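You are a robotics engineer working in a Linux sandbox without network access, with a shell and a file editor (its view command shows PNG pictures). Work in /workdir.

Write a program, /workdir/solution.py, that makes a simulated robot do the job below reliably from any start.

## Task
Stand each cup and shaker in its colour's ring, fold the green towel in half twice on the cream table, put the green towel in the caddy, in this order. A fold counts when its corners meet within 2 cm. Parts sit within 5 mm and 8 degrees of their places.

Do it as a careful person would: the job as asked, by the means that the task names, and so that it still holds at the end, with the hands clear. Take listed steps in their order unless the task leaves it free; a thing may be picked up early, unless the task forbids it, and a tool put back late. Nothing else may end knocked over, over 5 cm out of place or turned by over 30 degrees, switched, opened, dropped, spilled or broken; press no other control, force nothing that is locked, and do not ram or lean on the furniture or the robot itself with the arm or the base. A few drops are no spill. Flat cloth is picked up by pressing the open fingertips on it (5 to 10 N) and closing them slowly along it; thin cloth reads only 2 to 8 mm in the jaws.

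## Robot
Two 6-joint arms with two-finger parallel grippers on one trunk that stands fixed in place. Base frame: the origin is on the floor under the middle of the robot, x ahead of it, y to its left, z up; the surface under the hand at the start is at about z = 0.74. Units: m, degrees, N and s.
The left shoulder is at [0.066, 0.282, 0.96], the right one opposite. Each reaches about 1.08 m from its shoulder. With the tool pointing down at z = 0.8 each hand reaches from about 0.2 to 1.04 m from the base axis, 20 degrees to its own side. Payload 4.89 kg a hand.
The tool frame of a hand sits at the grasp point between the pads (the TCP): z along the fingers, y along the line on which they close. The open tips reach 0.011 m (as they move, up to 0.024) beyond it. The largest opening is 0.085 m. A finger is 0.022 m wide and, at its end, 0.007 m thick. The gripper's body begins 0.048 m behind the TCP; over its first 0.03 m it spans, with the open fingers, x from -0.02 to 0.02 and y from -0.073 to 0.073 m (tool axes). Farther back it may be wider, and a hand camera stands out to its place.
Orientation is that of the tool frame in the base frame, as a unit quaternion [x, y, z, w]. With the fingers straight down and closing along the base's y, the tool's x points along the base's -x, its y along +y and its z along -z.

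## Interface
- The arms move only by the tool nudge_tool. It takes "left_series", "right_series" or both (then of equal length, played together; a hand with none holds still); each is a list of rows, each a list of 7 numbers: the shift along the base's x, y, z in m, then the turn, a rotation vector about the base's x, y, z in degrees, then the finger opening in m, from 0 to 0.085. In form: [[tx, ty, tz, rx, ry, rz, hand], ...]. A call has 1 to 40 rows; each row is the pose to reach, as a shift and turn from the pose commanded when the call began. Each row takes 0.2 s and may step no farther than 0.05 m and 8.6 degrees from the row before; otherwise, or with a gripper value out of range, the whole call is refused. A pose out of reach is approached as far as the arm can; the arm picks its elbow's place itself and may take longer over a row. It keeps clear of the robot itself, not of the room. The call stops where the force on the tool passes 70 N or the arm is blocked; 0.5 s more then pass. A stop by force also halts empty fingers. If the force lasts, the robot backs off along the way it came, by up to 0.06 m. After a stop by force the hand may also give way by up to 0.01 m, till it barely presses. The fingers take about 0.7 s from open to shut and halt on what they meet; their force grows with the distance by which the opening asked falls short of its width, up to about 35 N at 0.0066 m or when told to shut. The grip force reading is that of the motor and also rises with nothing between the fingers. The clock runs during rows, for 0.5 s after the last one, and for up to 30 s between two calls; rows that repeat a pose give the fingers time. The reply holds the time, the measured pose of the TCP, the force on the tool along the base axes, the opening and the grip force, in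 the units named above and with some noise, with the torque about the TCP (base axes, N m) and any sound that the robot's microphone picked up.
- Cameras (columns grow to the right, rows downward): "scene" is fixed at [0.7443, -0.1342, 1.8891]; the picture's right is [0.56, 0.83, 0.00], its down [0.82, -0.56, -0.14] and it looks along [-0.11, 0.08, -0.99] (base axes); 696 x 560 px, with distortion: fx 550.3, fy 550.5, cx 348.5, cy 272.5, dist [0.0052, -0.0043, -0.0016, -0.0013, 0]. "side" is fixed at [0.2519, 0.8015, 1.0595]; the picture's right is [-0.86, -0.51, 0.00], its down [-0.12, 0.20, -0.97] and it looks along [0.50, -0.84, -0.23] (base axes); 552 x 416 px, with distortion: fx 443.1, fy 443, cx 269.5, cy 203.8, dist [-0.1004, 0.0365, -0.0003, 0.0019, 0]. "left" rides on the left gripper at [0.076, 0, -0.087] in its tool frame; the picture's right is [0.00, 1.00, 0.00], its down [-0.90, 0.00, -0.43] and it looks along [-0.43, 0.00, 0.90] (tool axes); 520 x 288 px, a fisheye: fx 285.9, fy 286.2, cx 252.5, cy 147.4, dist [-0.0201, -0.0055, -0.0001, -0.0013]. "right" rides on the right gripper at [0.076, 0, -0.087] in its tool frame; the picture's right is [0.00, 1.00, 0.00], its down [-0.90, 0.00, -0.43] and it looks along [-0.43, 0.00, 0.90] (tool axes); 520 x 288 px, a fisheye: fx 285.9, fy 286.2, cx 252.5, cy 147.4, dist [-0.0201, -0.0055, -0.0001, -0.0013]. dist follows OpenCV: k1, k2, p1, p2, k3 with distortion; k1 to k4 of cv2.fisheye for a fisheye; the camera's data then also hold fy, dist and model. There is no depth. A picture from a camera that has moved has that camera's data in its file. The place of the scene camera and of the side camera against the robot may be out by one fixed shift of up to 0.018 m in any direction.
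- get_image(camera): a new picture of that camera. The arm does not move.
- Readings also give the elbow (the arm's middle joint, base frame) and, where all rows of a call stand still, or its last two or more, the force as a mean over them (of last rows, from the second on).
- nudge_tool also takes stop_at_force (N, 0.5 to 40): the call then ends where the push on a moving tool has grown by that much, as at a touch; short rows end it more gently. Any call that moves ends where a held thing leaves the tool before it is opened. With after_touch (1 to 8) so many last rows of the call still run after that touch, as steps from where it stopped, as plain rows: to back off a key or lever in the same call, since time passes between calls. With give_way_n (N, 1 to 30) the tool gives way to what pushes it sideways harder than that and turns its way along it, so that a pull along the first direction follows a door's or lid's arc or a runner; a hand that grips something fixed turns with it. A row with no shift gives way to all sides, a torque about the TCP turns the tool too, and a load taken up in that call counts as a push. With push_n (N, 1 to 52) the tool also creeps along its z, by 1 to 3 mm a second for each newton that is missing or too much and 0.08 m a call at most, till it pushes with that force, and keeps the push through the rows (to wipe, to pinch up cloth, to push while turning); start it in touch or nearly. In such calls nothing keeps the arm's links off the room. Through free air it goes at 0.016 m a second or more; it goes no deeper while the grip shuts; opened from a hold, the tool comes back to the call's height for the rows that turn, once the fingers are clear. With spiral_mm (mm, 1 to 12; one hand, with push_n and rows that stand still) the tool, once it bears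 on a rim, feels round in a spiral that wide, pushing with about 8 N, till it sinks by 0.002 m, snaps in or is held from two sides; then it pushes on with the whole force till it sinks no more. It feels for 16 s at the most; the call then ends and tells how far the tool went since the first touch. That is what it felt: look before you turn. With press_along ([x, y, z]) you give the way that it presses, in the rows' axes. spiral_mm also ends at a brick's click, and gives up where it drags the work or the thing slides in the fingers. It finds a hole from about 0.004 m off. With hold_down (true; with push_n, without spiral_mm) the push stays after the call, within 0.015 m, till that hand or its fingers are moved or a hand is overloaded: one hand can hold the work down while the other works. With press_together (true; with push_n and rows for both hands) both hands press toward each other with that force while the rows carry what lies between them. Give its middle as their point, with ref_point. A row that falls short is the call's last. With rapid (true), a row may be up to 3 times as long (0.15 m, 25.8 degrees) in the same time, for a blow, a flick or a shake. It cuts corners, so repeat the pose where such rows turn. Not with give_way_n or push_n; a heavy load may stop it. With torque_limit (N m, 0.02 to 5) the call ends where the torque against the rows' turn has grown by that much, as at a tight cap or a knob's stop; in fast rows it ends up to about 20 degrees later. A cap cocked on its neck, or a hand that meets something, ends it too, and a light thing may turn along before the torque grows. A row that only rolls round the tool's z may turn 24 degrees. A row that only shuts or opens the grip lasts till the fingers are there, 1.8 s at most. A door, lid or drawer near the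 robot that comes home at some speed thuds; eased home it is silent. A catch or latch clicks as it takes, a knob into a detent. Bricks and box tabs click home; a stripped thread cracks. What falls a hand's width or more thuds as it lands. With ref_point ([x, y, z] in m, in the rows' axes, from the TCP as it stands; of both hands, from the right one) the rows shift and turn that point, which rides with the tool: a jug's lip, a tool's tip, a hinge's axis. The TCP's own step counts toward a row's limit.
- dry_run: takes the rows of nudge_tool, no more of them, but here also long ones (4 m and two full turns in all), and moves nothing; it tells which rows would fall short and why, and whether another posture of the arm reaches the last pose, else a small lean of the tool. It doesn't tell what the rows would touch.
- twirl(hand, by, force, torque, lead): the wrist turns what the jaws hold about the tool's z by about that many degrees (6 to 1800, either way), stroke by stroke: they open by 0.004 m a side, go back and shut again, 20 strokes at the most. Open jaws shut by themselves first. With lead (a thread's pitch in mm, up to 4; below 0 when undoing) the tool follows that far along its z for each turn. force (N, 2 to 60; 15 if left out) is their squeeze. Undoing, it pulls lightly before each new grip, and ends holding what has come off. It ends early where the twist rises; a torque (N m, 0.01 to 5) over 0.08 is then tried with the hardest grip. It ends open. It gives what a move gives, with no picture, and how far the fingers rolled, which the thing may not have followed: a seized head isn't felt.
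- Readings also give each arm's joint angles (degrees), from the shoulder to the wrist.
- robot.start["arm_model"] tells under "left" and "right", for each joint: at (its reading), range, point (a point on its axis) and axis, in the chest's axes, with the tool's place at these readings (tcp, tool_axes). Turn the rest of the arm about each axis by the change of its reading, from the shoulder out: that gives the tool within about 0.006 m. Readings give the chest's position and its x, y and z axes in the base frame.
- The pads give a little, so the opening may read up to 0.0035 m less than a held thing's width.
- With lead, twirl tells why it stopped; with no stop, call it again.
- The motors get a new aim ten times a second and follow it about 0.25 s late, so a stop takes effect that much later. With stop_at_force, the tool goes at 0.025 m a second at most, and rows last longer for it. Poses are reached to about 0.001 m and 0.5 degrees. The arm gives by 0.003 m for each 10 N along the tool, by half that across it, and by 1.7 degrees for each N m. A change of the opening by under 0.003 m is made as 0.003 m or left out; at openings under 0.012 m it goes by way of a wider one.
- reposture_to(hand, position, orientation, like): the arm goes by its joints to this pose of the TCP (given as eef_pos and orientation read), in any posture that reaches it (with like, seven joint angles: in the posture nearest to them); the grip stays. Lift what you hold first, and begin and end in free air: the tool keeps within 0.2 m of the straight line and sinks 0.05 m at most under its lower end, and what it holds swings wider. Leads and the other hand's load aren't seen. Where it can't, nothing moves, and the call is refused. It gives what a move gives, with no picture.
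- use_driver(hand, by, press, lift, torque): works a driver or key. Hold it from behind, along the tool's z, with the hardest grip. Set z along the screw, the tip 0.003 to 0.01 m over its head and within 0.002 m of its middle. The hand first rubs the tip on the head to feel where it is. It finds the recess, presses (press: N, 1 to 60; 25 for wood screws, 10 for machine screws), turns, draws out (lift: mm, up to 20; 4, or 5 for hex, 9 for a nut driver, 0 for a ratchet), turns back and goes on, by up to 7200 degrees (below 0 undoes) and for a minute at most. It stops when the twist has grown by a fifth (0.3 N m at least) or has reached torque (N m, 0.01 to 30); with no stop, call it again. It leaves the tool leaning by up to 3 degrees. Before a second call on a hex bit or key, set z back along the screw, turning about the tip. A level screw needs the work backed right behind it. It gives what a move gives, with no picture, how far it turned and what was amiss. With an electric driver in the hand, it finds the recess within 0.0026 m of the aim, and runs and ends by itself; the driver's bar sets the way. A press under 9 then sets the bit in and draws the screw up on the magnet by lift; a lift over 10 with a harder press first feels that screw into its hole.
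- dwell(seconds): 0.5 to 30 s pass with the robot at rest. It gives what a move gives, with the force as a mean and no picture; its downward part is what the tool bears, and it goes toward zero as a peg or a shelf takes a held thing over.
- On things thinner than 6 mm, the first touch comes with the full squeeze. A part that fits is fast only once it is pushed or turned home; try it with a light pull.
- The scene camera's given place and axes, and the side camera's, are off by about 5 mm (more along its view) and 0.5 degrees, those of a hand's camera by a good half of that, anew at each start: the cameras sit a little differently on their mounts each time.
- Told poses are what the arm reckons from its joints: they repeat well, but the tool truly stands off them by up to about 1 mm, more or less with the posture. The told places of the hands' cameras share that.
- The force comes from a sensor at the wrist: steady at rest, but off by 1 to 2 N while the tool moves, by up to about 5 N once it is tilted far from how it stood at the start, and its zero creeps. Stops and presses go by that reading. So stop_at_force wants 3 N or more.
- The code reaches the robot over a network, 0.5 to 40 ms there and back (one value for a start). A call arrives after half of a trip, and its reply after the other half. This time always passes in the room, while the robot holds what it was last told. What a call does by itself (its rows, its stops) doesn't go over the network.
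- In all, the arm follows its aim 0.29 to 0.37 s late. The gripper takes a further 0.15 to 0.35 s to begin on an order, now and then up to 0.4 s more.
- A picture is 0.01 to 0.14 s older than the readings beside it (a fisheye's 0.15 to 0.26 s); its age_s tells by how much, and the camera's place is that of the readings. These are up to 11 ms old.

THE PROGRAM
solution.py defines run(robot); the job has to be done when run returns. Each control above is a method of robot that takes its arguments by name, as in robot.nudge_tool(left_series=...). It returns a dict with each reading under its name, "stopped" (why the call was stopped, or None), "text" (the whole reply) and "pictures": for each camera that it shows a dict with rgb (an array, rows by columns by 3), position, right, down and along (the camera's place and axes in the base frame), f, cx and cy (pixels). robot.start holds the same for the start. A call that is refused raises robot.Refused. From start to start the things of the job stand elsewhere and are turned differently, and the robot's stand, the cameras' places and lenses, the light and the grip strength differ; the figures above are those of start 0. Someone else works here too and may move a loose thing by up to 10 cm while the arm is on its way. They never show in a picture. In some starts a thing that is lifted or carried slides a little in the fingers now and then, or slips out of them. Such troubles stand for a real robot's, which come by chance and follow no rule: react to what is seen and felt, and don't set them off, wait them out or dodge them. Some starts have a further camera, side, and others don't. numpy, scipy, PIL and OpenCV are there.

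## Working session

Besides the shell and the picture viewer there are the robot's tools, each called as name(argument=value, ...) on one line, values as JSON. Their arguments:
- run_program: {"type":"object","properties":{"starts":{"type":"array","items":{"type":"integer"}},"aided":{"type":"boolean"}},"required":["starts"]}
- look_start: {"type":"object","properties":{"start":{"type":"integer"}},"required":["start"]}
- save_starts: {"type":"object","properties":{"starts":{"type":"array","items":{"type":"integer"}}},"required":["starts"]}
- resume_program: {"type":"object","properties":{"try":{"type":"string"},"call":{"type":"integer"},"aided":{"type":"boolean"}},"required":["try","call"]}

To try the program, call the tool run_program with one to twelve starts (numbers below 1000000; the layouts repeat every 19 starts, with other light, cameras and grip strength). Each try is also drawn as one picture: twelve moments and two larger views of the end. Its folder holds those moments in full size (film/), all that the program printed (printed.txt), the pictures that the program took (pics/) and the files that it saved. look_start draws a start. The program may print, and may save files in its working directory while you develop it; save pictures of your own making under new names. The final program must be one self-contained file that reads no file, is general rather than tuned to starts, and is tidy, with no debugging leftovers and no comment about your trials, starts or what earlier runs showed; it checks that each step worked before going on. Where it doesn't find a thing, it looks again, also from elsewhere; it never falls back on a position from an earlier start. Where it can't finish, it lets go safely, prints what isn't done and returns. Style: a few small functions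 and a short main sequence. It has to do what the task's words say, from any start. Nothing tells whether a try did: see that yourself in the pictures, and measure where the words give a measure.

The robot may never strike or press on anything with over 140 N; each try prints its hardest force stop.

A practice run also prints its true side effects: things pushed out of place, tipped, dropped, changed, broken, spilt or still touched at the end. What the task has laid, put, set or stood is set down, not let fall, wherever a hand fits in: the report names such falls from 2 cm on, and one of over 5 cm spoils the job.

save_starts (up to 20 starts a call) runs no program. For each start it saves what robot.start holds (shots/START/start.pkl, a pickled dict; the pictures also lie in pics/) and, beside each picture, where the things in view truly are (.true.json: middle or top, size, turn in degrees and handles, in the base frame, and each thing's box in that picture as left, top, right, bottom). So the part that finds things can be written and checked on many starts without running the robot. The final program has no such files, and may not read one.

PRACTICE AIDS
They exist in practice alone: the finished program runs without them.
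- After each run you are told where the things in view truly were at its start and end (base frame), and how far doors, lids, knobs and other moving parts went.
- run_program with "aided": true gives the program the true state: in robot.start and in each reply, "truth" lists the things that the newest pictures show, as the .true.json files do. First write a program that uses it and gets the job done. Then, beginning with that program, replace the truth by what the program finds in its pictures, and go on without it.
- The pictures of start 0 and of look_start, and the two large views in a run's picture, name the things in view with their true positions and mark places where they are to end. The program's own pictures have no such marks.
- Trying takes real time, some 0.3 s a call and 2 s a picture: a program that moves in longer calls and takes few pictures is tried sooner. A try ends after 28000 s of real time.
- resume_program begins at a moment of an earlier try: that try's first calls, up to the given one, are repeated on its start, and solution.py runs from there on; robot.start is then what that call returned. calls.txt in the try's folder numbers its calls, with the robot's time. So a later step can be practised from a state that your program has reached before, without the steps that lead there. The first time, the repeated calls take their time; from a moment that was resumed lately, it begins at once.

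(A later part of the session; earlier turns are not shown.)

View /workdir/v/m0.png

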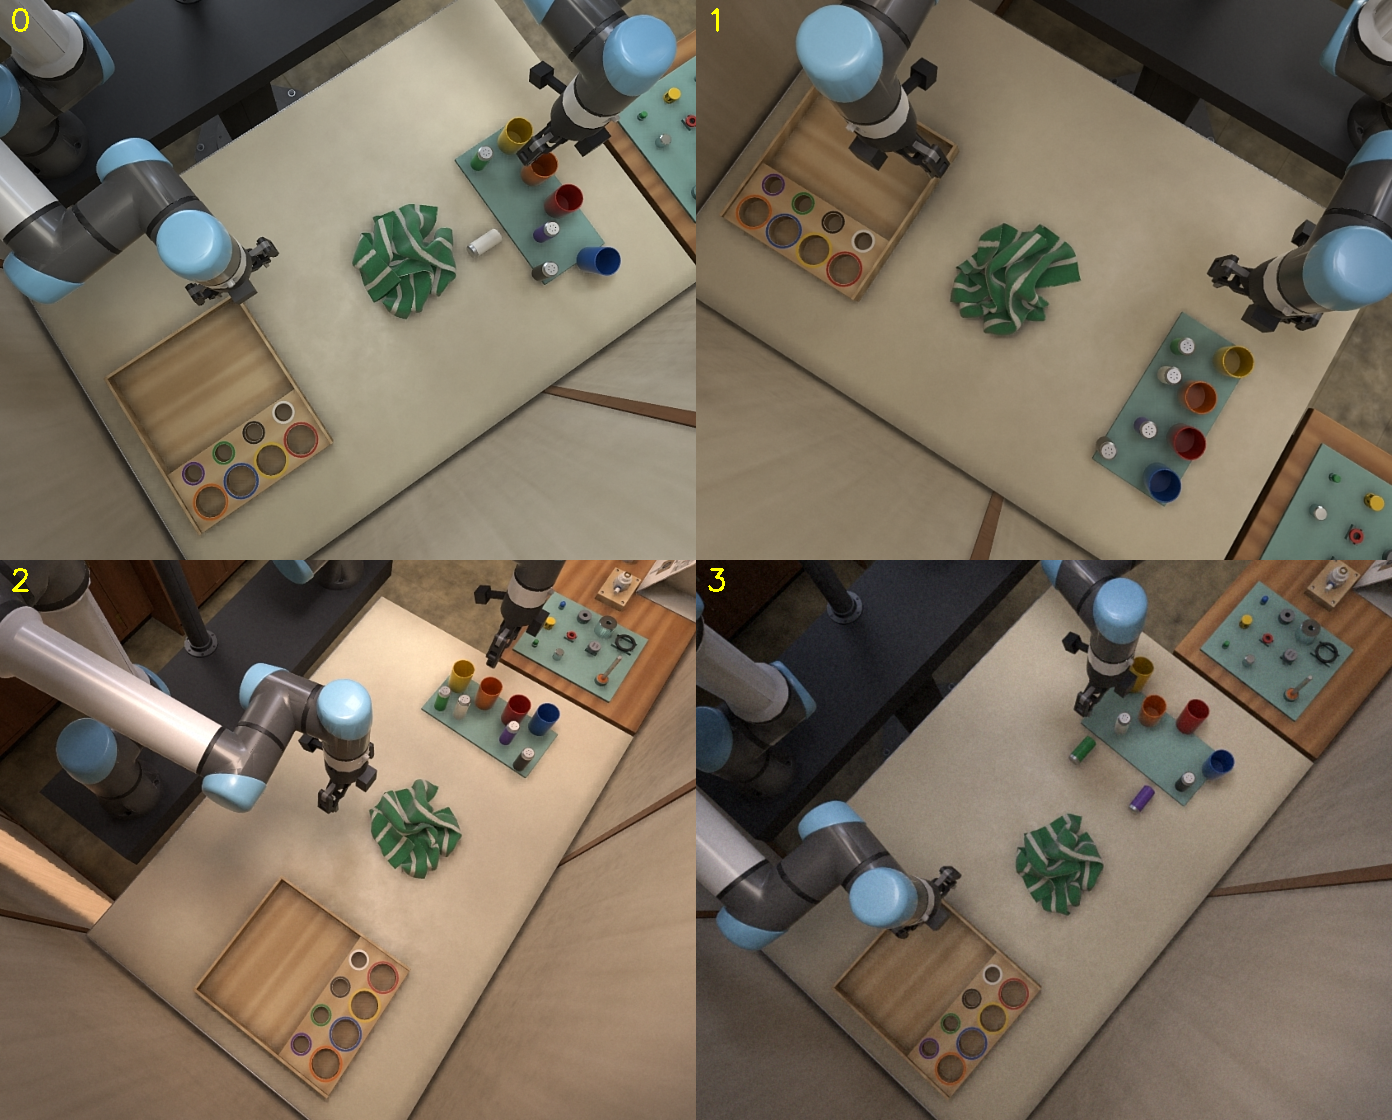

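View /workdir/v/m1.png

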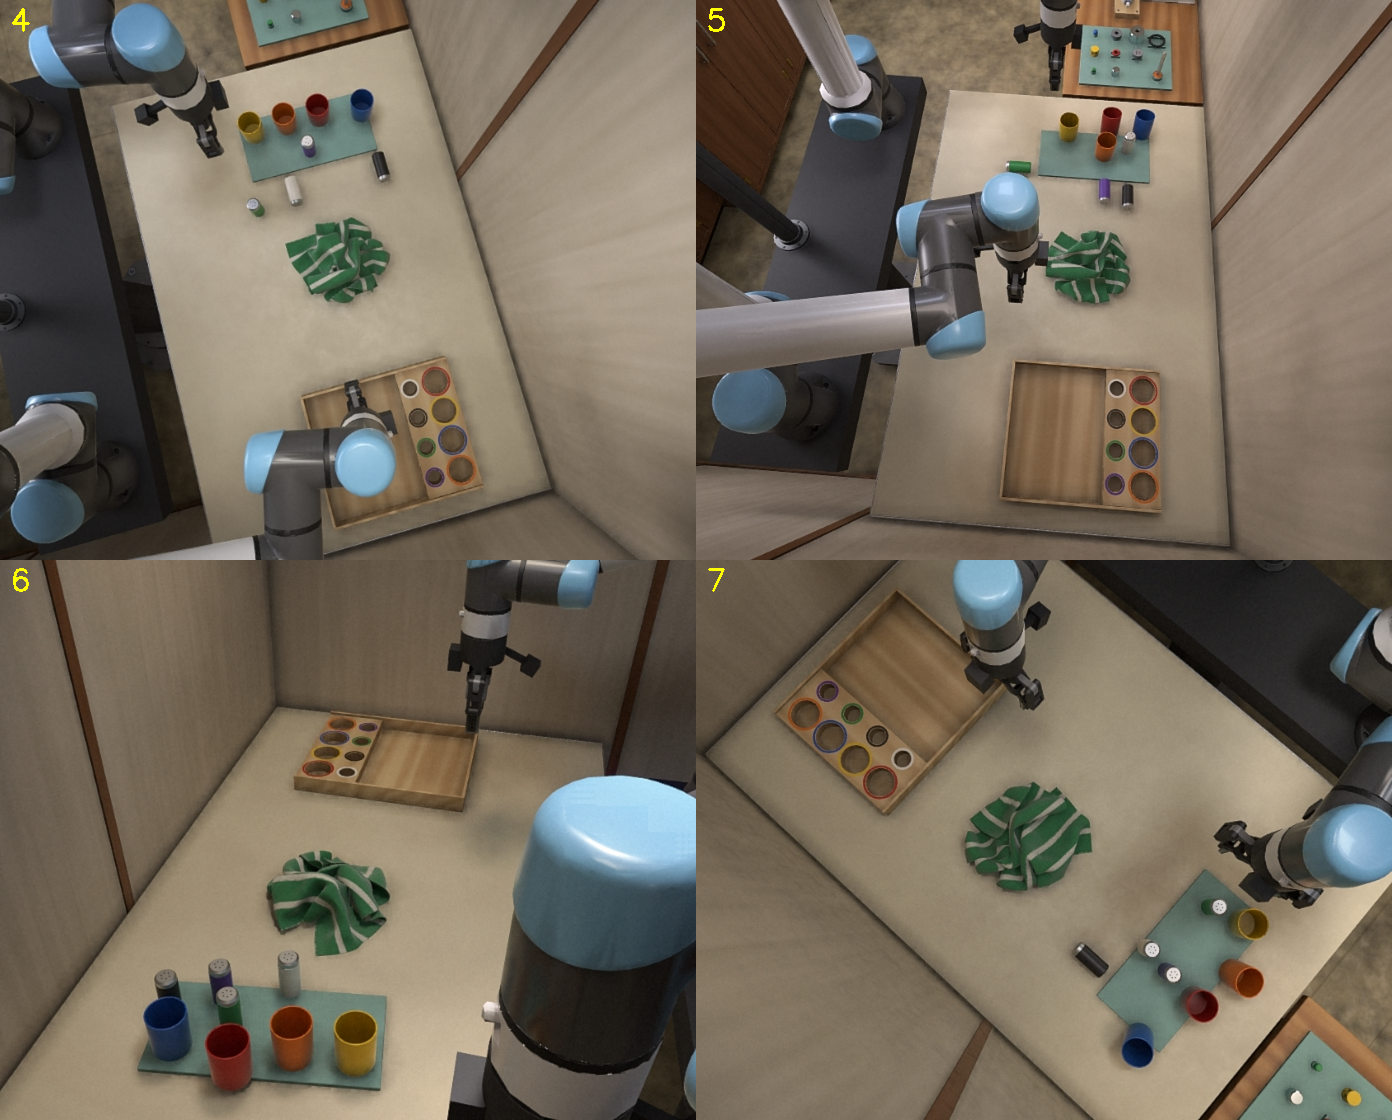

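View /workdir/v/m2.png

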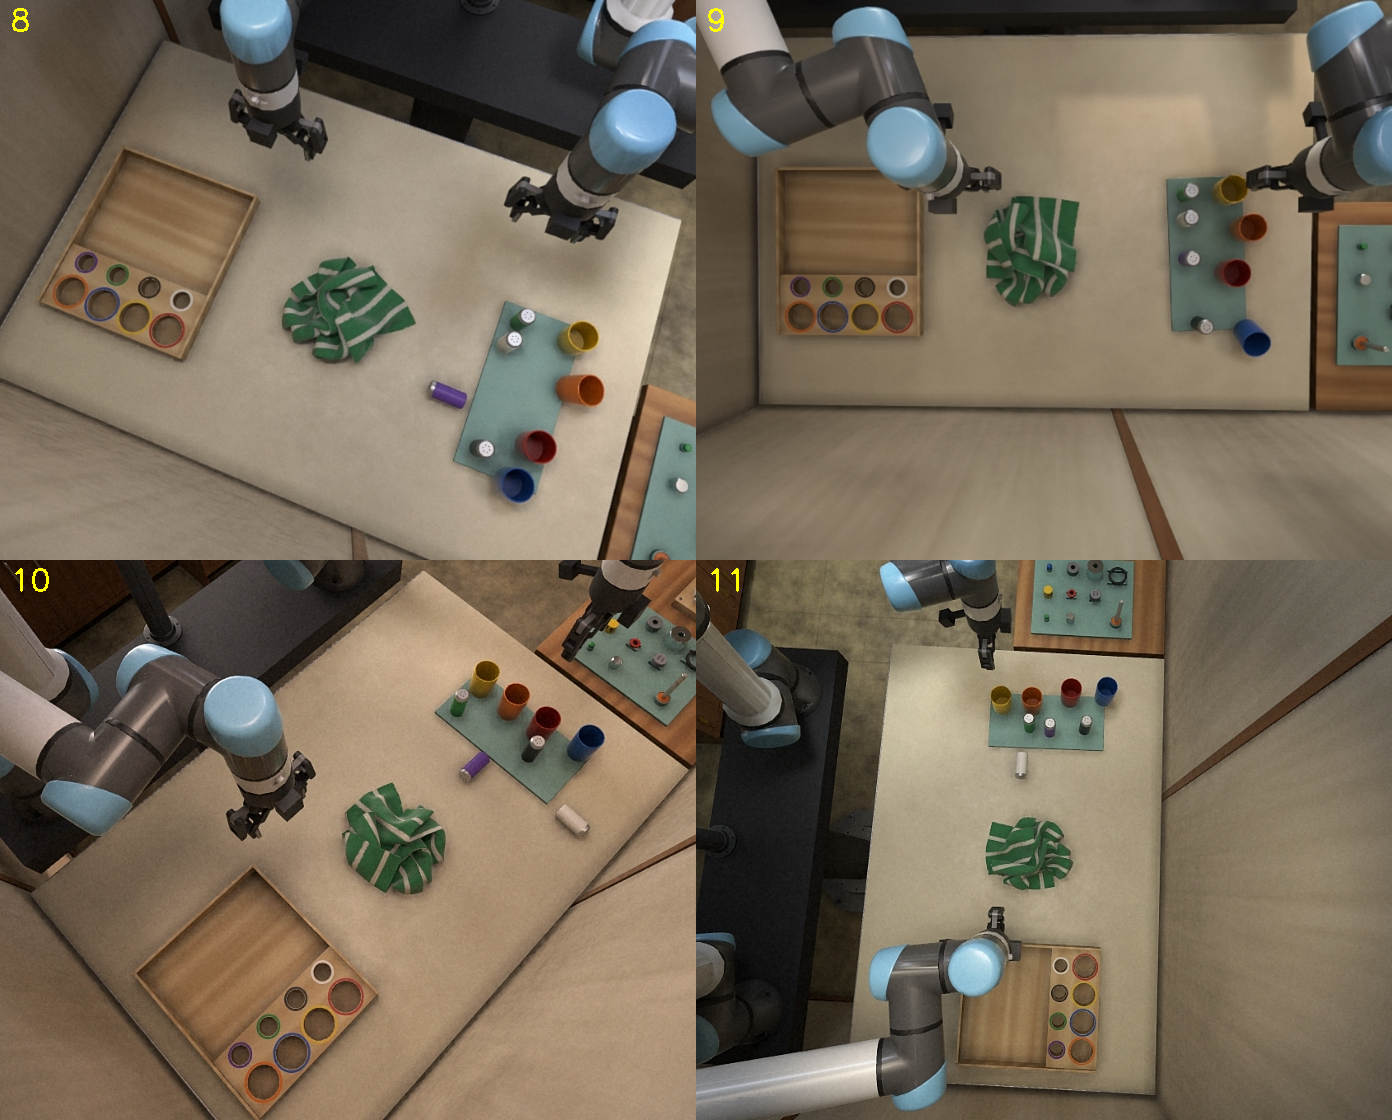

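View /workdir/v/m3.png

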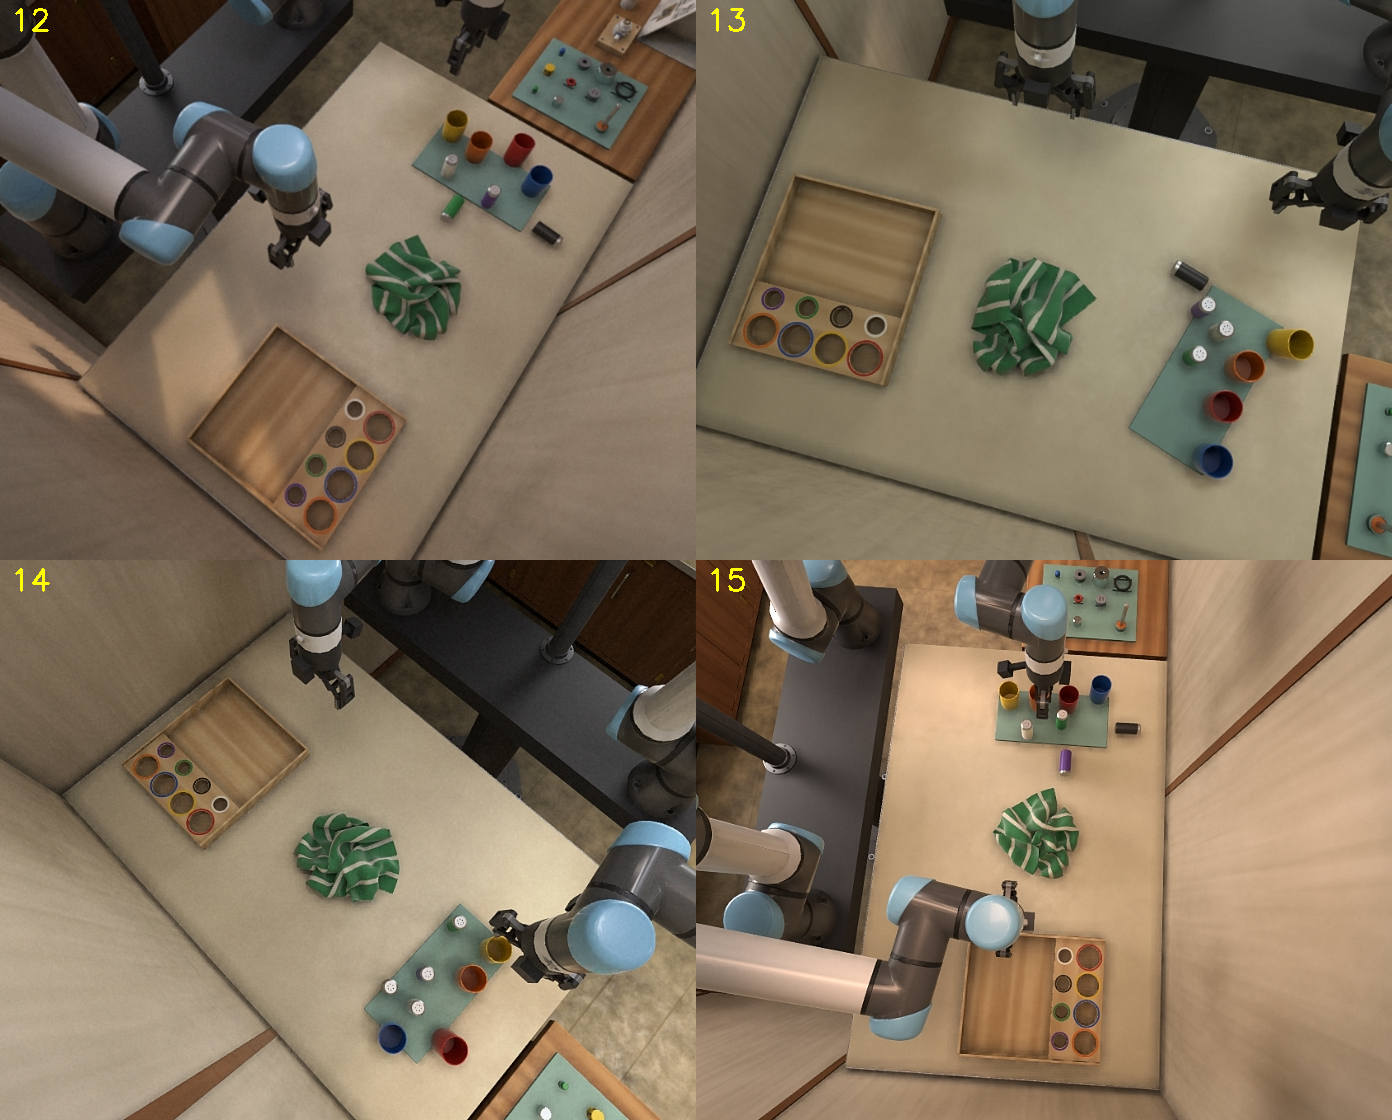

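View /workdir/v/m4.png

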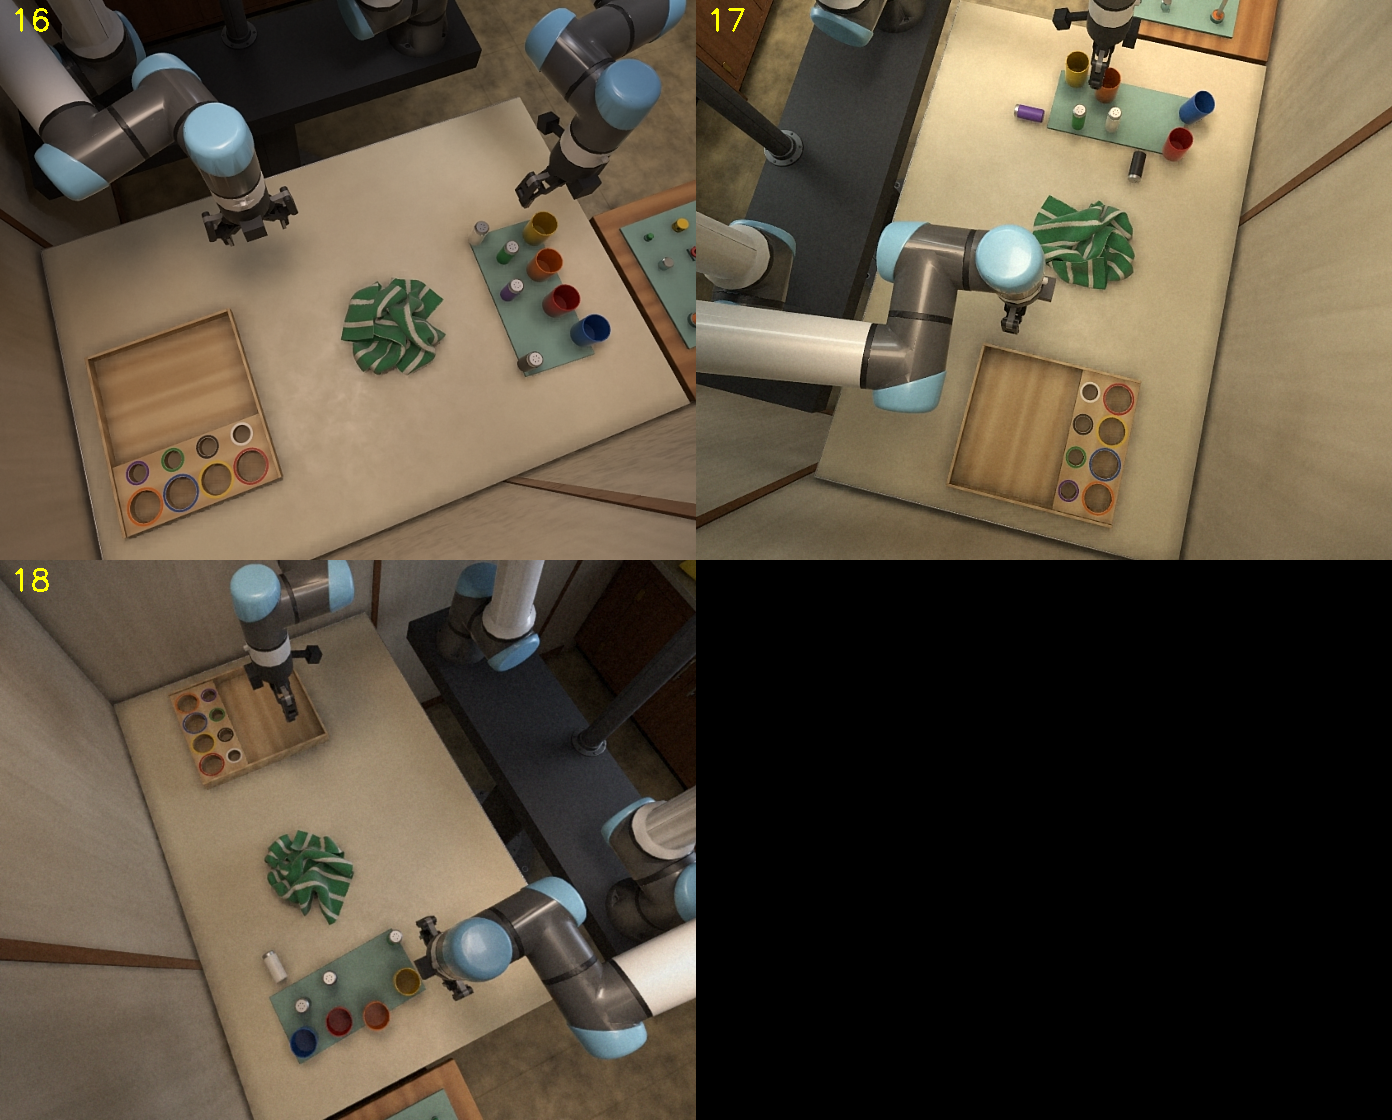

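```bash
cd /workdir; sed -n '150,400p' truth.txt | grep -v -e valve -e plunger -e cage | sed 's/\[0.057, 0.056, 0.07\]//; s/\[0.032, 0.032, 0.072\]//; s/picnic //' | cut -c1-135
```

```text
   orange cup [0.61, 0.441, 0.783]  -90.0 0 [0.748, 0.818]
   salt shaker [0.882, 0.325, 0.756]  -93.0 90 [0.737, 0.775]
   pepper shaker [0.717, 0.382, 0.784]  -81.0 0 [0.748, 0.82]
   herb shaker [0.526, 0.356, 0.784]  -90.0 0 [0.748, 0.82]
   spice shaker [0.649, 0.272, 0.756]  -1.0 90 [0.738, 0.774]
   green towel [0.649, 0.016, 0.761] [[0.543, 0.124, 0.741], [0.553, -0.047, 0.761], [0.738, -0.04, 0.741], [0.744, 0.069, 0.743]] 0.80
   cream table [0.589, 0.011, 0.74] [1.2, 0.8] 90.0
   caddy [0.592, -0.379, 0.746] [0.298, 0.224] -90.0
   cup board [0.654, 0.401, 0.744] [0.16, 0.33, 0.008] -90.0 0 [0.74, 0.748]
   caddy [0.654, -0.379, 0.758] [0.31, 0.36, 0.036] -90.0 0 [0.74, 0.776]
===== 11 ['scene', 'right', 'left', 'side'] [0.6202, 0.4752, 0.9922] [0.6832, -0.1882, 1.0184] [-0.0001, -0.0, 0.96] [ 0.7616 -0.0808  
   red cup [0.82, 0.471, 0.783]  -138.0 0 [0.748, 0.818]
   yellow cup [0.628, 0.439, 0.783]  -89.0 0 [0.748, 0.818]
   blue cup [0.917, 0.481, 0.783]  -18.0 0 [0.748, 0.818]
   orange cup [0.713, 0.441, 0.783]  -89.0 0 [0.748, 0.818]
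   salt shaker [0.692, 0.264, 0.756]  179.0 90 [0.734, 0.778]
   pepper shaker [0.865, 0.381, 0.784]  66.0 0 [0.748, 0.82]
   herb shaker [0.708, 0.379, 0.784]  -110.0 0 [0.748, 0.82]
   spice shaker [0.766, 0.369, 0.784]  -79.0 0 [0.748, 0.82]
   green towel [0.738, 0.013, 0.762] [[0.619, 0.103, 0.741], [0.619, -0.047, 0.746], [0.828, -0.042, 0.757], [0.802, 0.096, 0.772]] 0.8
   cream table [0.689, 0.011, 0.74] [1.2, 0.8] 90.0
   caddy [0.692, -0.379, 0.746] [0.298, 0.224] -90.0
   cup board [0.757, 0.401, 0.744] [0.16, 0.33, 0.008] -89.0 0 [0.74, 0.748]
   caddy [0.754, -0.379, 0.758] [0.31, 0.36, 0.036] -90.0 0 [0.74, 0.776]
===== 12 ['scene', 'right', 'left', 'side'] [0.6107, 0.3292, 1.0482] [0.5923, -0.2066, 1.0538] [-0.0001, 0.0, 0.9601] [ 0.858  -0.4375 
   red cup [0.8, 0.398, 0.78]  -50.0 14 [0.737, 0.823]
   yellow cup [0.628, 0.36, 0.783]  76.0 0 [0.748, 0.818]
   blue cup [0.881, 0.341, 0.783]  -90.0 0 [0.748, 0.818]
   orange cup [0.711, 0.341, 0.783]  -90.0 0 [0.748, 0.818]
   salt shaker [0.68, 0.251, 0.784]  -15.0 0 [0.748, 0.82]
   pepper shaker [0.975, 0.248, 0.756]  -94.0 90 [0.735, 0.777]
   herb shaker [0.746, 0.168, 0.756]  1.0 90 [0.737, 0.775]
   spice shaker [0.809, 0.238, 0.784]  -72.0 0 [0.748, 0.82]
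   green towel [0.794, -0.071, 0.762] [[0.663, -0.098, 0.777], [0.878, -0.146, 0.743], [0.873, -0.003, 0.772], [0.712, 0.065, 0.741]] 0
   cream table [0.689, -0.089, 0.74] [1.2, 0.8] 90.0
   caddy [0.692, -0.479, 0.746] [0.298, 0.224] -90.0
   cup board [0.754, 0.301, 0.744] [0.16, 0.33, 0.008] -90.0 0 [0.74, 0.748]
===== 13 ['scene', 'right', 'left', 'side'] [0.5709, 0.1945, 1.0521] [0.5097, -0.2333, 1.0771] [-0.0, -0.0, 0.96] [ 0.969  -0.1286  1.8
   red cup [0.863, 0.195, 0.783]  -108.0 0 [0.748, 0.818]
   yellow cup [0.716, 0.298, 0.781]  87.0 17 [0.737, 0.824]
   blue cup [0.96, 0.195, 0.783]  -67.0 0 [0.748, 0.818]
   orange cup [0.782, 0.221, 0.783]  -108.0 0 [0.748, 0.818]
   salt shaker [0.726, 0.168, 0.784]  -7.0 0 [0.748, 0.82]
   pepper shaker [0.625, 0.093, 0.756]  -18.0 90 [0.737, 0.775]
   herb shaker [0.784, 0.129, 0.784]  -180.0 0 [0.748, 0.82]
   spice shaker [0.689, 0.127, 0.784]  79.0 0 [0.748, 0.82]
   green towel [0.798, -0.204, 0.763] [[0.68, -0.263, 0.755], [0.89, -0.275, 0.741], [0.893, -0.159, 0.771], [0.715, -0.073, 0.741]] 0.
   cream table [0.739, -0.189, 0.74] [1.2, 0.8] 90.0
   caddy [0.742, -0.579, 0.746] [0.298, 0.224] -90.0
   cup board [0.81, 0.17, 0.744] [0.16, 0.33, 0.008] -108.0 0 [0.74, 0.748]
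===== 14 ['scene', 'right', 'left', 'side'] [0.6737, 0.3616, 1.0679] [0.5527, -0.2224, 1.0689] [0.0, -0.0001, 0.9601] [0.9219 0.1823 1.
   red cup [0.851, 0.435, 0.78]  -95.0 14 [0.739, 0.821]
   yellow cup [0.632, 0.379, 0.783]  -90.0 0 [0.748, 0.818]
   blue cup [0.923, 0.336, 0.783]  165.0 0 [0.748, 0.818]
   orange cup [0.717, 0.379, 0.783]  -90.0 0 [0.748, 0.818]
   salt shaker [0.843, 0.334, 0.784]  -51.0 0 [0.748, 0.82]
   pepper shaker [0.853, 0.265, 0.784]  49.0 0 [0.748, 0.82]
   herb shaker [0.647, 0.281, 0.784]  -128.0 0 [0.748, 0.82]
   spice shaker [0.778, 0.303, 0.784]  177.0 0 [0.748, 0.82]
   green towel [0.713, -0.018, 0.763] [[0.579, 0.013, 0.749], [0.681, -0.131, 0.761], [0.806, -0.079, 0.741], [0.691, 0.13, 0.741]] 0.8
   cream table [0.689, -0.039, 0.74] [1.2, 0.8] 90.0
   caddy [0.692, -0.429, 0.746] [0.298, 0.224] -90.0
   cup board [0.76, 0.339, 0.744] [0.16, 0.33, 0.008] -90.0 0 [0.74, 0.748]
   caddy [0.754, -0.429, 0.758] [0.31, 0.36, 0.036] -90.0 0 [0.74, 0.776]
===== 15 ['scene', 'right', 'left', 'side'] [0.6322, 0.1243, 1.0178] [0.5947, -0.3783, 1.029] [-0.0001, 0.0, 0.9601] [ 0.6699 -0.3551  
   red cup [0.696, 0.241, 0.783]  -90.0 0 [0.748, 0.818]
   yellow cup [0.526, 0.241, 0.783]  -90.0 0 [0.748, 0.818]
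   blue cup [0.786, 0.279, 0.783]  -106.0 0 [0.748, 0.818]
   orange cup [0.611, 0.241, 0.783]  -90.0 0 [0.748, 0.818]
   salt shaker [0.584, 0.143, 0.784]  -25.0 0 [0.748, 0.82]
   pepper shaker [0.877, 0.181, 0.756]  -89.0 90 [0.737, 0.775]
   herb shaker [0.681, 0.18, 0.784]  -6.0 0 [0.748, 0.82]
   spice shaker [0.7, 0.061, 0.756]  0.0 90 [0.738, 0.774]
   green towel [0.642, -0.162, 0.763] [[0.51, -0.151, 0.747], [0.63, -0.265, 0.742], [0.744, -0.179, 0.77], [0.671, -0.01, 0.741]] 0.81
   cream table [0.589, -0.189, 0.74] [1.2, 0.8] 90.0
   caddy [0.592, -0.579, 0.746] [0.298, 0.224] -90.0
   cup board [0.654, 0.201, 0.744] [0.16, 0.33, 0.008] -90.0 0 [0.74, 0.748]
   caddy [0.654, -0.579, 0.758] [0.31, 0.36, 0.036] -90.0 0 [0.74, 0.776]
===== 16 ['scene', 'right', 'left', 'side'] [0.6509, 0.3961, 1.0295] [0.5501, -0.1102, 1.0489] [0.0002, -0.0, 0.9601] [ 0.9413 -0.1036 
   red cup [0.808, 0.441, 0.783]  -93.0 0 [0.748, 0.818]
   yellow cup [0.643, 0.475, 0.783]  62.0 0 [0.748, 0.818]
   blue cup [0.886, 0.468, 0.783]  85.0 0 [0.748, 0.818]
   orange cup [0.723, 0.445, 0.783]  -93.0 0 [0.748, 0.818]
   salt shaker [0.604, 0.344, 0.784]  178.0 0 [0.748, 0.82]
   pepper shaker [0.901, 0.324, 0.784]  -94.0 0 [0.748, 0.82]
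   herb shaker [0.668, 0.385, 0.784]  -135.0 0 [0.748, 0.82]
   spice shaker [0.749, 0.356, 0.784]  178.0 0 [0.748, 0.82]
   green towel [0.728, 0.09, 0.761] [[0.636, 0.035, 0.755], [0.797, -0.001, 0.744], [0.821, 0.149, 0.751], [0.709, 0.222, 0.741]] 0.815
   cream table [0.689, 0.011, 0.74] [1.2, 0.8] 90.0
   caddy [0.692, -0.379, 0.746] [0.298, 0.224] -90.0
   cup board [0.764, 0.403, 0.744] [0.16, 0.33, 0.008] -93.0 0 [0.74, 0.748]
===== 17 ['scene', 'right', 'left', 'side'] [0.5902, 0.248, 1.0088] [0.5529, -0.2271, 1.0512] [-0.0001, -0.0, 0.9601] [ 0.6117 -0.3454 
   red cup [0.804, 0.231, 0.783]  40.0 0 [0.748, 0.818]
   yellow cup [0.53, 0.365, 0.783]  92.0 0 [0.748, 0.818]
   blue cup [0.832, 0.336, 0.781]  -83.0 16 [0.738, 0.823]
   orange cup [0.611, 0.341, 0.783]  -90.0 0 [0.748, 0.818]
   salt shaker [0.644, 0.259, 0.784]  55.0 0 [0.748, 0.82]
   pepper shaker [0.726, 0.167, 0.756]  -1.0 90 [0.737, 0.775]
   herb shaker [0.562, 0.246, 0.784]  -162.0 0 [0.748, 0.82]
   spice shaker [0.439, 0.242, 0.756]  90.0 90 [0.733, 0.778]
   green towel [0.657, -0.046, 0.763] [[0.536, 0.056, 0.741], [0.534, -0.103, 0.752], [0.762, -0.097, 0.743], [0.721, 0.039, 0.786]] 0.
   cream table [0.589, -0.089, 0.74] [1.2, 0.8] 90.0
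   caddy [0.592, -0.479, 0.746] [0.298, 0.224] -90.0
   cup board [0.654, 0.301, 0.744] [0.16, 0.33, 0.008] -90.0 0 [0.74, 0.748]
   caddy [0.654, -0.479, 0.758] [0.31, 0.36, 0.036] -90.0 0 [0.74, 0.776]
===== 18 ['scene', 'right', 'left', 'side'] [0.5736, 0.312, 0.9902] [0.6296, -0.2966, 1.0281] [-0.0001, -0.0001, 0.9599] [0.7176 0.2688
   red cup [0.792, 0.348, 0.783]  -86.0 0 [0.748, 0.818]
   yellow cup [0.622, 0.336, 0.783]  -86.0 0 [0.748, 0.818]
   blue cup [0.877, 0.354, 0.783]  -86.0 0 [0.748, 0.818]
   orange cup [0.714, 0.37, 0.783]  17.0 0 [0.748, 0.818]
   salt shaker [0.885, 0.179, 0.756]  6.0 90 [0.733, 0.778]
   pepper shaker [0.853, 0.285, 0.784]  -85.0 0 [0.748, 0.82]
   herb shaker [0.603, 0.238, 0.784]  -141.0 0 [0.748, 0.82]
   spice shaker [0.775, 0.257, 0.784]  176.0 0 [0.748, 0.82]
   green towel [0.729, -0.004, 0.762] [[0.618, 0.037, 0.775], [0.705, -0.115, 0.741], [0.824, -0.02, 0.756], [0.713, 0.144, 0.741]] 0.8
   cream table [0.639, -0.089, 0.74] [1.2, 0.8] 90.0
   caddy [0.642, -0.479, 0.746] [0.298, 0.224] -90.0
   cup board [0.753, 0.305, 0.744] [0.16, 0.33, 0.008] -86.0 0 [0.74, 0.748]
   caddy [0.704, -0.479, 0.758] [0.31, 0.36, 0.036] -90.0 0 [0.74, 0.776]
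```

```bash
cd /workdir; cat > solution.py <<'EOF'
import time, os
import numpy as np
from scipy.spatial.transform import Rotation as Rot

DOWN = Rot.from_quat([0, 1, 0, 0])

class Bot:
    def __init__(s, robot):
        s.r = robot
        s.last = robot.start
        s.p = {h: np.array(robot.start[h + '_eef_pos']) for h in ('left', 'right')}
        s.R = {h: Rot.from_quat(robot.start[h + '_orientation']) for h in ('left', 'right')}
        s.w = {h: 0.085 for h in s.p}
    def go(s, h, p=None, R=None, w=None, step=0.04, n=1, hold=0, **kw):
        p = s.p[h] if p is None else np.array(p, float)
        R = s.R[h] if R is None else R
        w = s.w[h] if w is None else w
        d = p - s.p[h]; rv = (R * s.R[h].inv()).as_rotvec(degrees=True)
        n = int(max(n, np.ceil(np.linalg.norm(d) / step), np.ceil(np.linalg.norm(rv) / 8)))
        rows = [[*(d * k / n), *(rv * k / n), s.w[h] + (w - s.w[h]) * k / n] for k in range(1, n + 1)]
        rows += [rows[-1]] * hold
        t = time.time()
        o = s.r.nudge_tool(**{h + '_series': [[float(x) for x in r] for r in rows]}, **kw)
        print('--', h, p.round(3), w, kw, 'rows', len(rows), 'real %.1f' % (time.time() - t), 't', o['t'], o['stopped'], list(o['pictures']),
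              o[h + '_eef_pos'], o[h + '_force'], o[h + '_width'], o[h + '_finger_force'])
        s.last = o
        s.p[h], s.R[h], s.w[h] = p, R, w
        if o['stopped'] or 'push_n' in kw:
            s.p[h] = np.array(o[h + '_eef_pos']); print(o['text'])
        return o
    def pic(s, c):
        t = time.time()
        o = s.r.get_image(camera=c)
        print('pic', c, '%.1f' % (time.time() - t), o.get('t'), [(x['own_corners'], x['lies_open']) for x in o.get('truth', []) if 'own_corners' in x])
        return o

def run(robot):
    print(os.getcwd(), os.listdir('.'), [a for a in dir(robot) if a[0] != '_'])
    b = Bot(robot)
    tw = [x for x in robot.start['truth'] if x['name'] == 'green towel'][0]
    print(tw)
    c = np.array(tw['own_corners'][3]); m = np.array(tw['centre'])
    u = (m - c)[:2]; u /= np.linalg.norm(u)
    g = c[:2] + 0.025 * u
    b.go('right', [0.45, -0.42, 1.05])
    o = b.go('left', [g[0], g[1], 0.9], DOWN, 0.04)
    print(o['text'])
    o = b.pic('left'); print(o.keys(), o['text'])
    b.go('left', [g[0], g[1], 0.775])
    b.pic('left')
    b.go('left', [g[0], g[1], 0.745], stop_at_force=4)
    b.go('left', w=0.0, n=10, push_n=7)
    b.pic('left')
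    b.go('left', [g[0], g[1], 0.85])
    b.pic('left')
    b.go('left', [0.65, 0.05, 1.25])
    b.pic('scene'); b.pic('side'); b.pic('left')
    b.go('left', [0.65, 0.15, 1.05])
    b.go('left', [0.65, -0.1, 0.9])
    b.go('left', [0.5, -0.15, 0.77])
    b.go('left', w=0.04, n=3)
    b.go('left', [0.5, -0.15, 0.95])
    b.go('left', [0.45, 0.4, 1.05])
    b.pic('scene'); b.pic('side')
EOF
```

```text
(no output)
```

run_program(starts=[1], aided=true)

```text
start 1: the program ran to its end; ended at 36 s after 22 calls; force stops 0; side effects: none; picture: runs/002_start1/film.png
truly, at the start (base frame, m): red picnic cup middle [0.777, 0.386, 0.783], turned -91.0 degrees; yellow picnic cup middle [0.607, 0.389, 0.783], turned -91.0 degrees; blue picnic cup middle [0.862, 0.384, 0.783], turned -91.0 degrees; orange picnic cup middle [0.698, 0.363, 0.783], turned 80.0 degrees; salt shaker middle [0.691, 0.303, 0.784], turned -91.0 degrees; pepper shaker middle [0.864, 0.27, 0.784], turned -142.0 degrees; herb shaker middle [0.632, 0.297, 0.784], turned -155.0 degrees; spice shaker middle [0.796, 0.312, 0.784], turned 156.0 degrees; green towel middle [0.699, -0.051, 0.763], its own corners [[0.741, 0.027, 0.741], [0.79, -0.123, 0.742], [0.714, -0.108, 0.81], [0.62, 0.071, 0.742]], 24% lying open; cream table top [0.639, -0.039, 0.74], turned 90.0 degrees; caddy top [0.642, -0.429, 0.746], turned -90.0 degrees; cup board middle [0.734, 0.347, 0.744], turned -91.0 degrees; caddy middle [0.704, -0.429, 0.758], turned -90.0 degrees
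truly, at the end (base frame, m): red picnic cup middle [0.777, 0.386, 0.783], turned -91.0 degrees; yellow picnic cup middle [0.607, 0.389, 0.783], turned -91.0 degrees; blue picnic cup middle [0.862, 0.384, 0.783], turned -91.0 degrees; orange picnic cup middle [0.698, 0.363, 0.783], turned 80.0 degrees; salt shaker middle [0.691, 0.303, 0.784], turned -91.0 degrees; pepper shaker middle [0.864, 0.27, 0.784], turned -142.0 degrees; herb shaker middle [0.632, 0.297, 0.784], turned -155.0 degrees; spice shaker middle [0.796, 0.312, 0.784], turned 156.0 degrees; green towel middle [0.587, 0.042, 0.755], its own corners [[0.737, 0.014, 0.741], [0.59, 0.057, 0.741], [0.649, 0.034, 0.741], [0.482, -0.139, 0.762]], 36% lying open; cream table top [0.639, -0.039, 0.74], turned 90.0 degrees; caddy top [0.642, -0.429, 0.746], turned -90.0 degrees; caddy middle [0.704, -0.429, 0.758], turned -90.0 degrees; cup board middle [0.734, 0.347, 0.744], turned -91.0 degrees
 [0.32, -1.53, 6.85]
left_moment: [0.03, 0.07, -0.02]
left_width: 0.0029
left_finger_force: 10.6
left_joint angles: [21.5, 42.0, 0.0, 91.4, 133.6, 90.0, 21.7]
left_elbow: [0.322, 0.3089, 1.2759]
right_eef_pos: [0.4499, -0.4201, 1.0501]
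right_orientation: [-0.001, 1.0, 0.0, 0.001]
right_force: [0.1, -0.1, -0.3]
right_mean force: [0.09, -0.07, -0.23]
right_moment: [0.03, 0.02, 0.0]
right_width: 0.0851
right_finger_force: 0.1
right_joint angles: [-20.1, -16.2, 0.0, 117.4, 101.3, 90.0, -20.2]
right_elbow: [-0.0491, -0.373, 1.3679]
left joints allow a turn about the tool's z of: [190.0, -150.0]
chest position: [-0.0003, 0.0002, 0.96]
chest axes: [[1.0, 0.0, 0.0001], [0.0, 1.0, 0.0], [-0.0001, 0.0, 1.0]]
pic left 2.2 None [([[0.741, 0.027, 0.741], [0.79, -0.123, 0.742], [0.713, -0.108, 0.81], [0.618, 0.05, 0.741]], 0.24)]
-- left [0.634 0.05  0.85 ] 0.0 {} rows 3 real 4.4 t 18.9 None [] [0.6331, 0.0503, 0.8459] [0.5, -0.5, -0.1] 0.0029 10.4
pic left 1.5 None [([[0.741, 0.027, 0.741], [0.79, -0.123, 0.742], [0.714, -0.104, 0.809], [0.617, 0.051, 0.821]], 0.24)]
-- left [0.65 0.05 1.25] 0.0 {} rows 11 real 11.7 t 21.9 None [] [0.6493, 0.0501, 1.2458] [0.3, 0.3, -0.8] 0.0029 10.2
pic scene 1.5 None [([[0.699, 0.096, 0.94], [0.59, 0.059, 0.741], [0.648, 0.05, 0.796], [0.633, 0.051, 1.22]], 0.11)]
pic side 1.0 None [([[0.693, 0.096, 0.941], [0.59, 0.059, 0.741], [0.649, 0.035, 0.797], [0.633, 0.051, 1.221]], 0.11)]
pic left 1.8 None [([[0.688, 0.094, 0.94], [0.59, 0.059, 0.741], [0.648, 0.025, 0.797], [0.633, 0.051, 1.221]], 0.12)]
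-- left [0.65 0.15 1.05] 0.0 {} rows 6 real 6.8 t 23.9 None [] [0.6492, 0.1506, 1.0467] [0.7, -0.3, 0.5] 0.0029 10.3
-- left [ 0.65 -0.1   0.9 ] 0.0 {} rows 8 real 9.3 t 26.3 None [] [0.6493, -0.0993, 0.8961] [0.5, 0.0, -0.5] 0.0029 10.1
-- left [ 0.5  -0.15  0.77] 0.0 {} rows 6 real 7.1 t 28.2 None [] [0.4996, -0.15, 0.7663] [0.3, 0.5, 0.8] 0.0029 10.7
-- left [ 0.5  -0.15  0.77] 0.04 {} rows 3 real 6.1 t 30.4 None [] [0.4994, -0.15, 0.7664] [0.2, 0.0, 0.3] 0.0396 0.1
-- left [ 0.5  -0.15  0.95] 0.04 {} rows 5 real 3.2 t 32.1 None [] [0.4994, -0.15, 0.9458] [1.0, 0.2, -0.8] 0.0396 0.1
-- left [0.45 0.4  1.05] 0.04 {} rows 15 real 3.5 t 35.9 None [] [0.449, 0.3998, 1.0461] [0.4, 0.0, -0.2] 0.0396 0.1
pic scene 1.8 None [([[0.737, 0.014, 0.741], [0.59, 0.057, 0.741], [0.649, 0.034, 0.741], [0.482, -0.139, 0.762]], 0.36)]
pic side 0.8 None [([[0.737, 0.014, 0.741], [0.59, 0.057, 0.741], [0.649, 0.034, 0.741], [0.482, -0.139, 0.762]], 0.36)]
```

```bash
cd /workdir; ls -R runs/002_start1 | head -60; head -70 runs/002_start1/printed.txt | cut -c1-400; cat runs/002_start1/calls.txt | head -8 | cut -c1-200
```

```text
runs/002_start1:
calls.txt
film
film.png
pics
printed.txt
solution.py

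runs/002_start1/film:
00_0s.png
01_6s.png
02_6s.png
03_18s.png
04_22s.png
05_22s.png
06_28s.png
07_28s.png
08_36s.png
09_36s.png
10_36s.png
11_36s.png

runs/002_start1/pics:
000_left.json
000_left.png
000_right.json
000_right.png
000_scene.json
000_scene.png
000_side.json
000_side.png
003_left.json
003_left.png
006_left.json
006_left.png
010_left.json
010_left.png
012_left.json
012_left.png
014_scene.json
014_scene.png
015_side.json
015_side.png
016_left.json
016_left.png
025_scene.json
025_scene.png
026_side.json
026_side.png
/workdir/runs/002_start1 ['.link', 'solution.py', 'printed.txt', 'pics'] ['Refused', 'start']
{'name': 'green towel', 'centre': [0.699, -0.051, 0.763], 'corners': [[0.602, -0.11, 0.747], [0.79, -0.123, 0.742], [0.785, 0.006, 0.77], [0.62, 0.071, 0.742]], 'top_z': 0.817, 'own_corners': [[0.741, 0.027, 0.741], [0.79, -0.123, 0.742], [0.714, -0.108, 0.81], [0.62, 0.071, 0.742]], 'lies_open': 0.24}
-- right [ 0.45 -0.42  1.05] 0.085 {} rows 7 real 2.9 t 2.1 None [] [0.4499, -0.4204, 1.05] [0.4, -0.8, -0.2] 0.0851 0.0
-- left [0.634 0.05  0.9  ] 0.04 {} rows 8 real 3.1 t 4.5 None [] [0.6329, 0.05, 0.8999] [0.7, -0.6, 0.2] 0.0405 0.1
t: 4.5
left_eef_pos: [0.6329, 0.05, 0.8999]
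left_orientation: [-0.001, 1.0, 0.0, -0.002]
left_force: [0.7, -0.6, 0.2]
left_moment: [0.07, 0.12, -0.01]
left_width: 0.0405
left_finger_force: 0.1
left_joint angles: [21.5, 31.4, 0.0, 86.0, 117.2, 89.9, 21.6]
left_elbow: [0.2629, 0.3321, 1.323]
right_eef_pos: [0.4501, -0.4202, 1.05]
right_orientation: [-0.001, 1.0, 0.0, 0.001]
right_force: [0.1, -0.1, 0.0]
right_moment: [0.02, 0.01, 0.0]
right_width: 0.0851
right_finger_force: 0.1
right_joint angles: [-20.1, -16.2, 0.0, 117.4, 101.3, 90.0, -20.2]
right_elbow: [-0.0491, -0.373, 1.3679]
left joints allow a turn about the tool's z of: [190.0, -150.0]
chest position: [-0.0002, 0.0001, 0.96]
chest axes: [[1.0, -0.0001, 0.0], [0.0001, 1.0, 0.0001], [0.0, -0.0001, 1.0]]
pic left 1.6 None [([[0.741, 0.027, 0.741], [0.79, -0.123, 0.742], [0.714, -0.108, 0.81], [0.62, 0.071, 0.742]], 0.24)]
dict_keys(['stopped', 'text', 'taken', 'truth', 'pictures']) taken
-- left [0.634 0.05  0.775] 0.04 {} rows 4 real 2.1 t 6.1 None [] [0.6337, 0.0497, 0.7751] [0.6, -0.3, 0.0] 0.0405 0.0
pic left 2.0 None [([[0.741, 0.027, 0.741], [0.79, -0.123, 0.742], [0.714, -0.108, 0.81], [0.62, 0.071, 0.742]], 0.24)]
-- left [0.634 0.05  0.745] 0.04 {'stop_at_force': 4} rows 1 real 4.3 t 7.6 stopped in row 1 (left hand): the force on the tool changed by as much as was asked; the commanded pose now lies on the row's line, as far along as the tool got [] [0.6339, 0.0497, 0.764] [0.3, 0.1, 1.6] 0.0405 0.2
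t: 7.6
left_eef_pos: [0.6339, 0.0497, 0.764]
left_orientation: [-0.001, 1.0, -0.002, -0.001]
left_force: [0.3, 0.1, 1.6]
left_moment: [-0.04, 0.06, 0.0]
left_width: 0.0405
left_finger_force: 0.2
left_joint angles: [21.4, 42.1, 0.0, 91.3, 133.4, 89.8, 21.5]
left_elbow: [0.3229, 0.3089, 1.2749]
right_eef_pos: [0.4501, -0.4201, 1.05]
right_orientation: [-0.001, 1.0, 0.0, 0.0]
right_force: [0.1, -0.1, -0.3]
right_moment: [0.03, 0.01, 0.01]
right_width: 0.0851
right_finger_force: 0.0
right_joint angles: [-20.1, -16.2, 0.0, 117.4, 101.3, 90.0, -20.2]
right_elbow: [-0.0491, -0.373, 1.3679]
left joints allow a turn about the tool's z of: [190.0, -150.0]
chest position: [-0.0002, 0.0002, 0.96]
chest axes: [[1.0, 0.0, 0.0], [0.0, 1.0, 0.0], [0.0, 0.0, 1.0]]
stopped in row 1 (left hand): the force on the tool changed by as much as was asked; the commanded pose now lies on the row's line, as far along as the tool got
-- left [0.634 0.05  0.764] 0.0 {'push_n': 7} rows 10 real 33.6 t 17.5 None [] [0.634, 0.0496, 0.7656] [0.7, -1.4, 6.4] 0.0029 10.6
t: 17.5
left_eef_pos: [0.634, 0.0496, 0.7656]
left_orientation: [-0.002, 1.0, -0.001, 0.002]
left_force: [0.7, -1.4, 6.4]
left_mean force: [0.32, -1.53, 6.85]
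left_moment: [0.03, 0.07, -0.02]
left_width: 0.0029
left_finger_force: 10.6
left_joint angles: [21.5, 42.0, 0.0, 91.4, 133.6, 90.0, 21.7]
left_elbow: [0.322, 0.3089, 1.2759]
right_eef_pos: [0.4499, -0.4201, 1.0501]
right_orientation: [-0.001, 1.0, 0.0, 0.001]
right_force: [0.1, -0.1, -0.3]
right_mean force: [0.09, -0.07, -0.23]
right_moment: [0.03, 0.02, 0.0]
right_width: 0.0851
right_finger_force: 0.1
right_joint angles: [-20.1, -16.2, 0.0, 117.4, 101.3, 90.0, -20.2]
right_elbow: [-0.0491, -0.373, 1.3679]
1 2.1 s nudge_tool
2 4.5 s nudge_tool
3 4.5 s get_image
4 6.1 s nudge_tool
5 6.1 s get_image
6 7.6 s nudge_tool
7 17.5 s nudge_tool
8 17.6 s get_image
```

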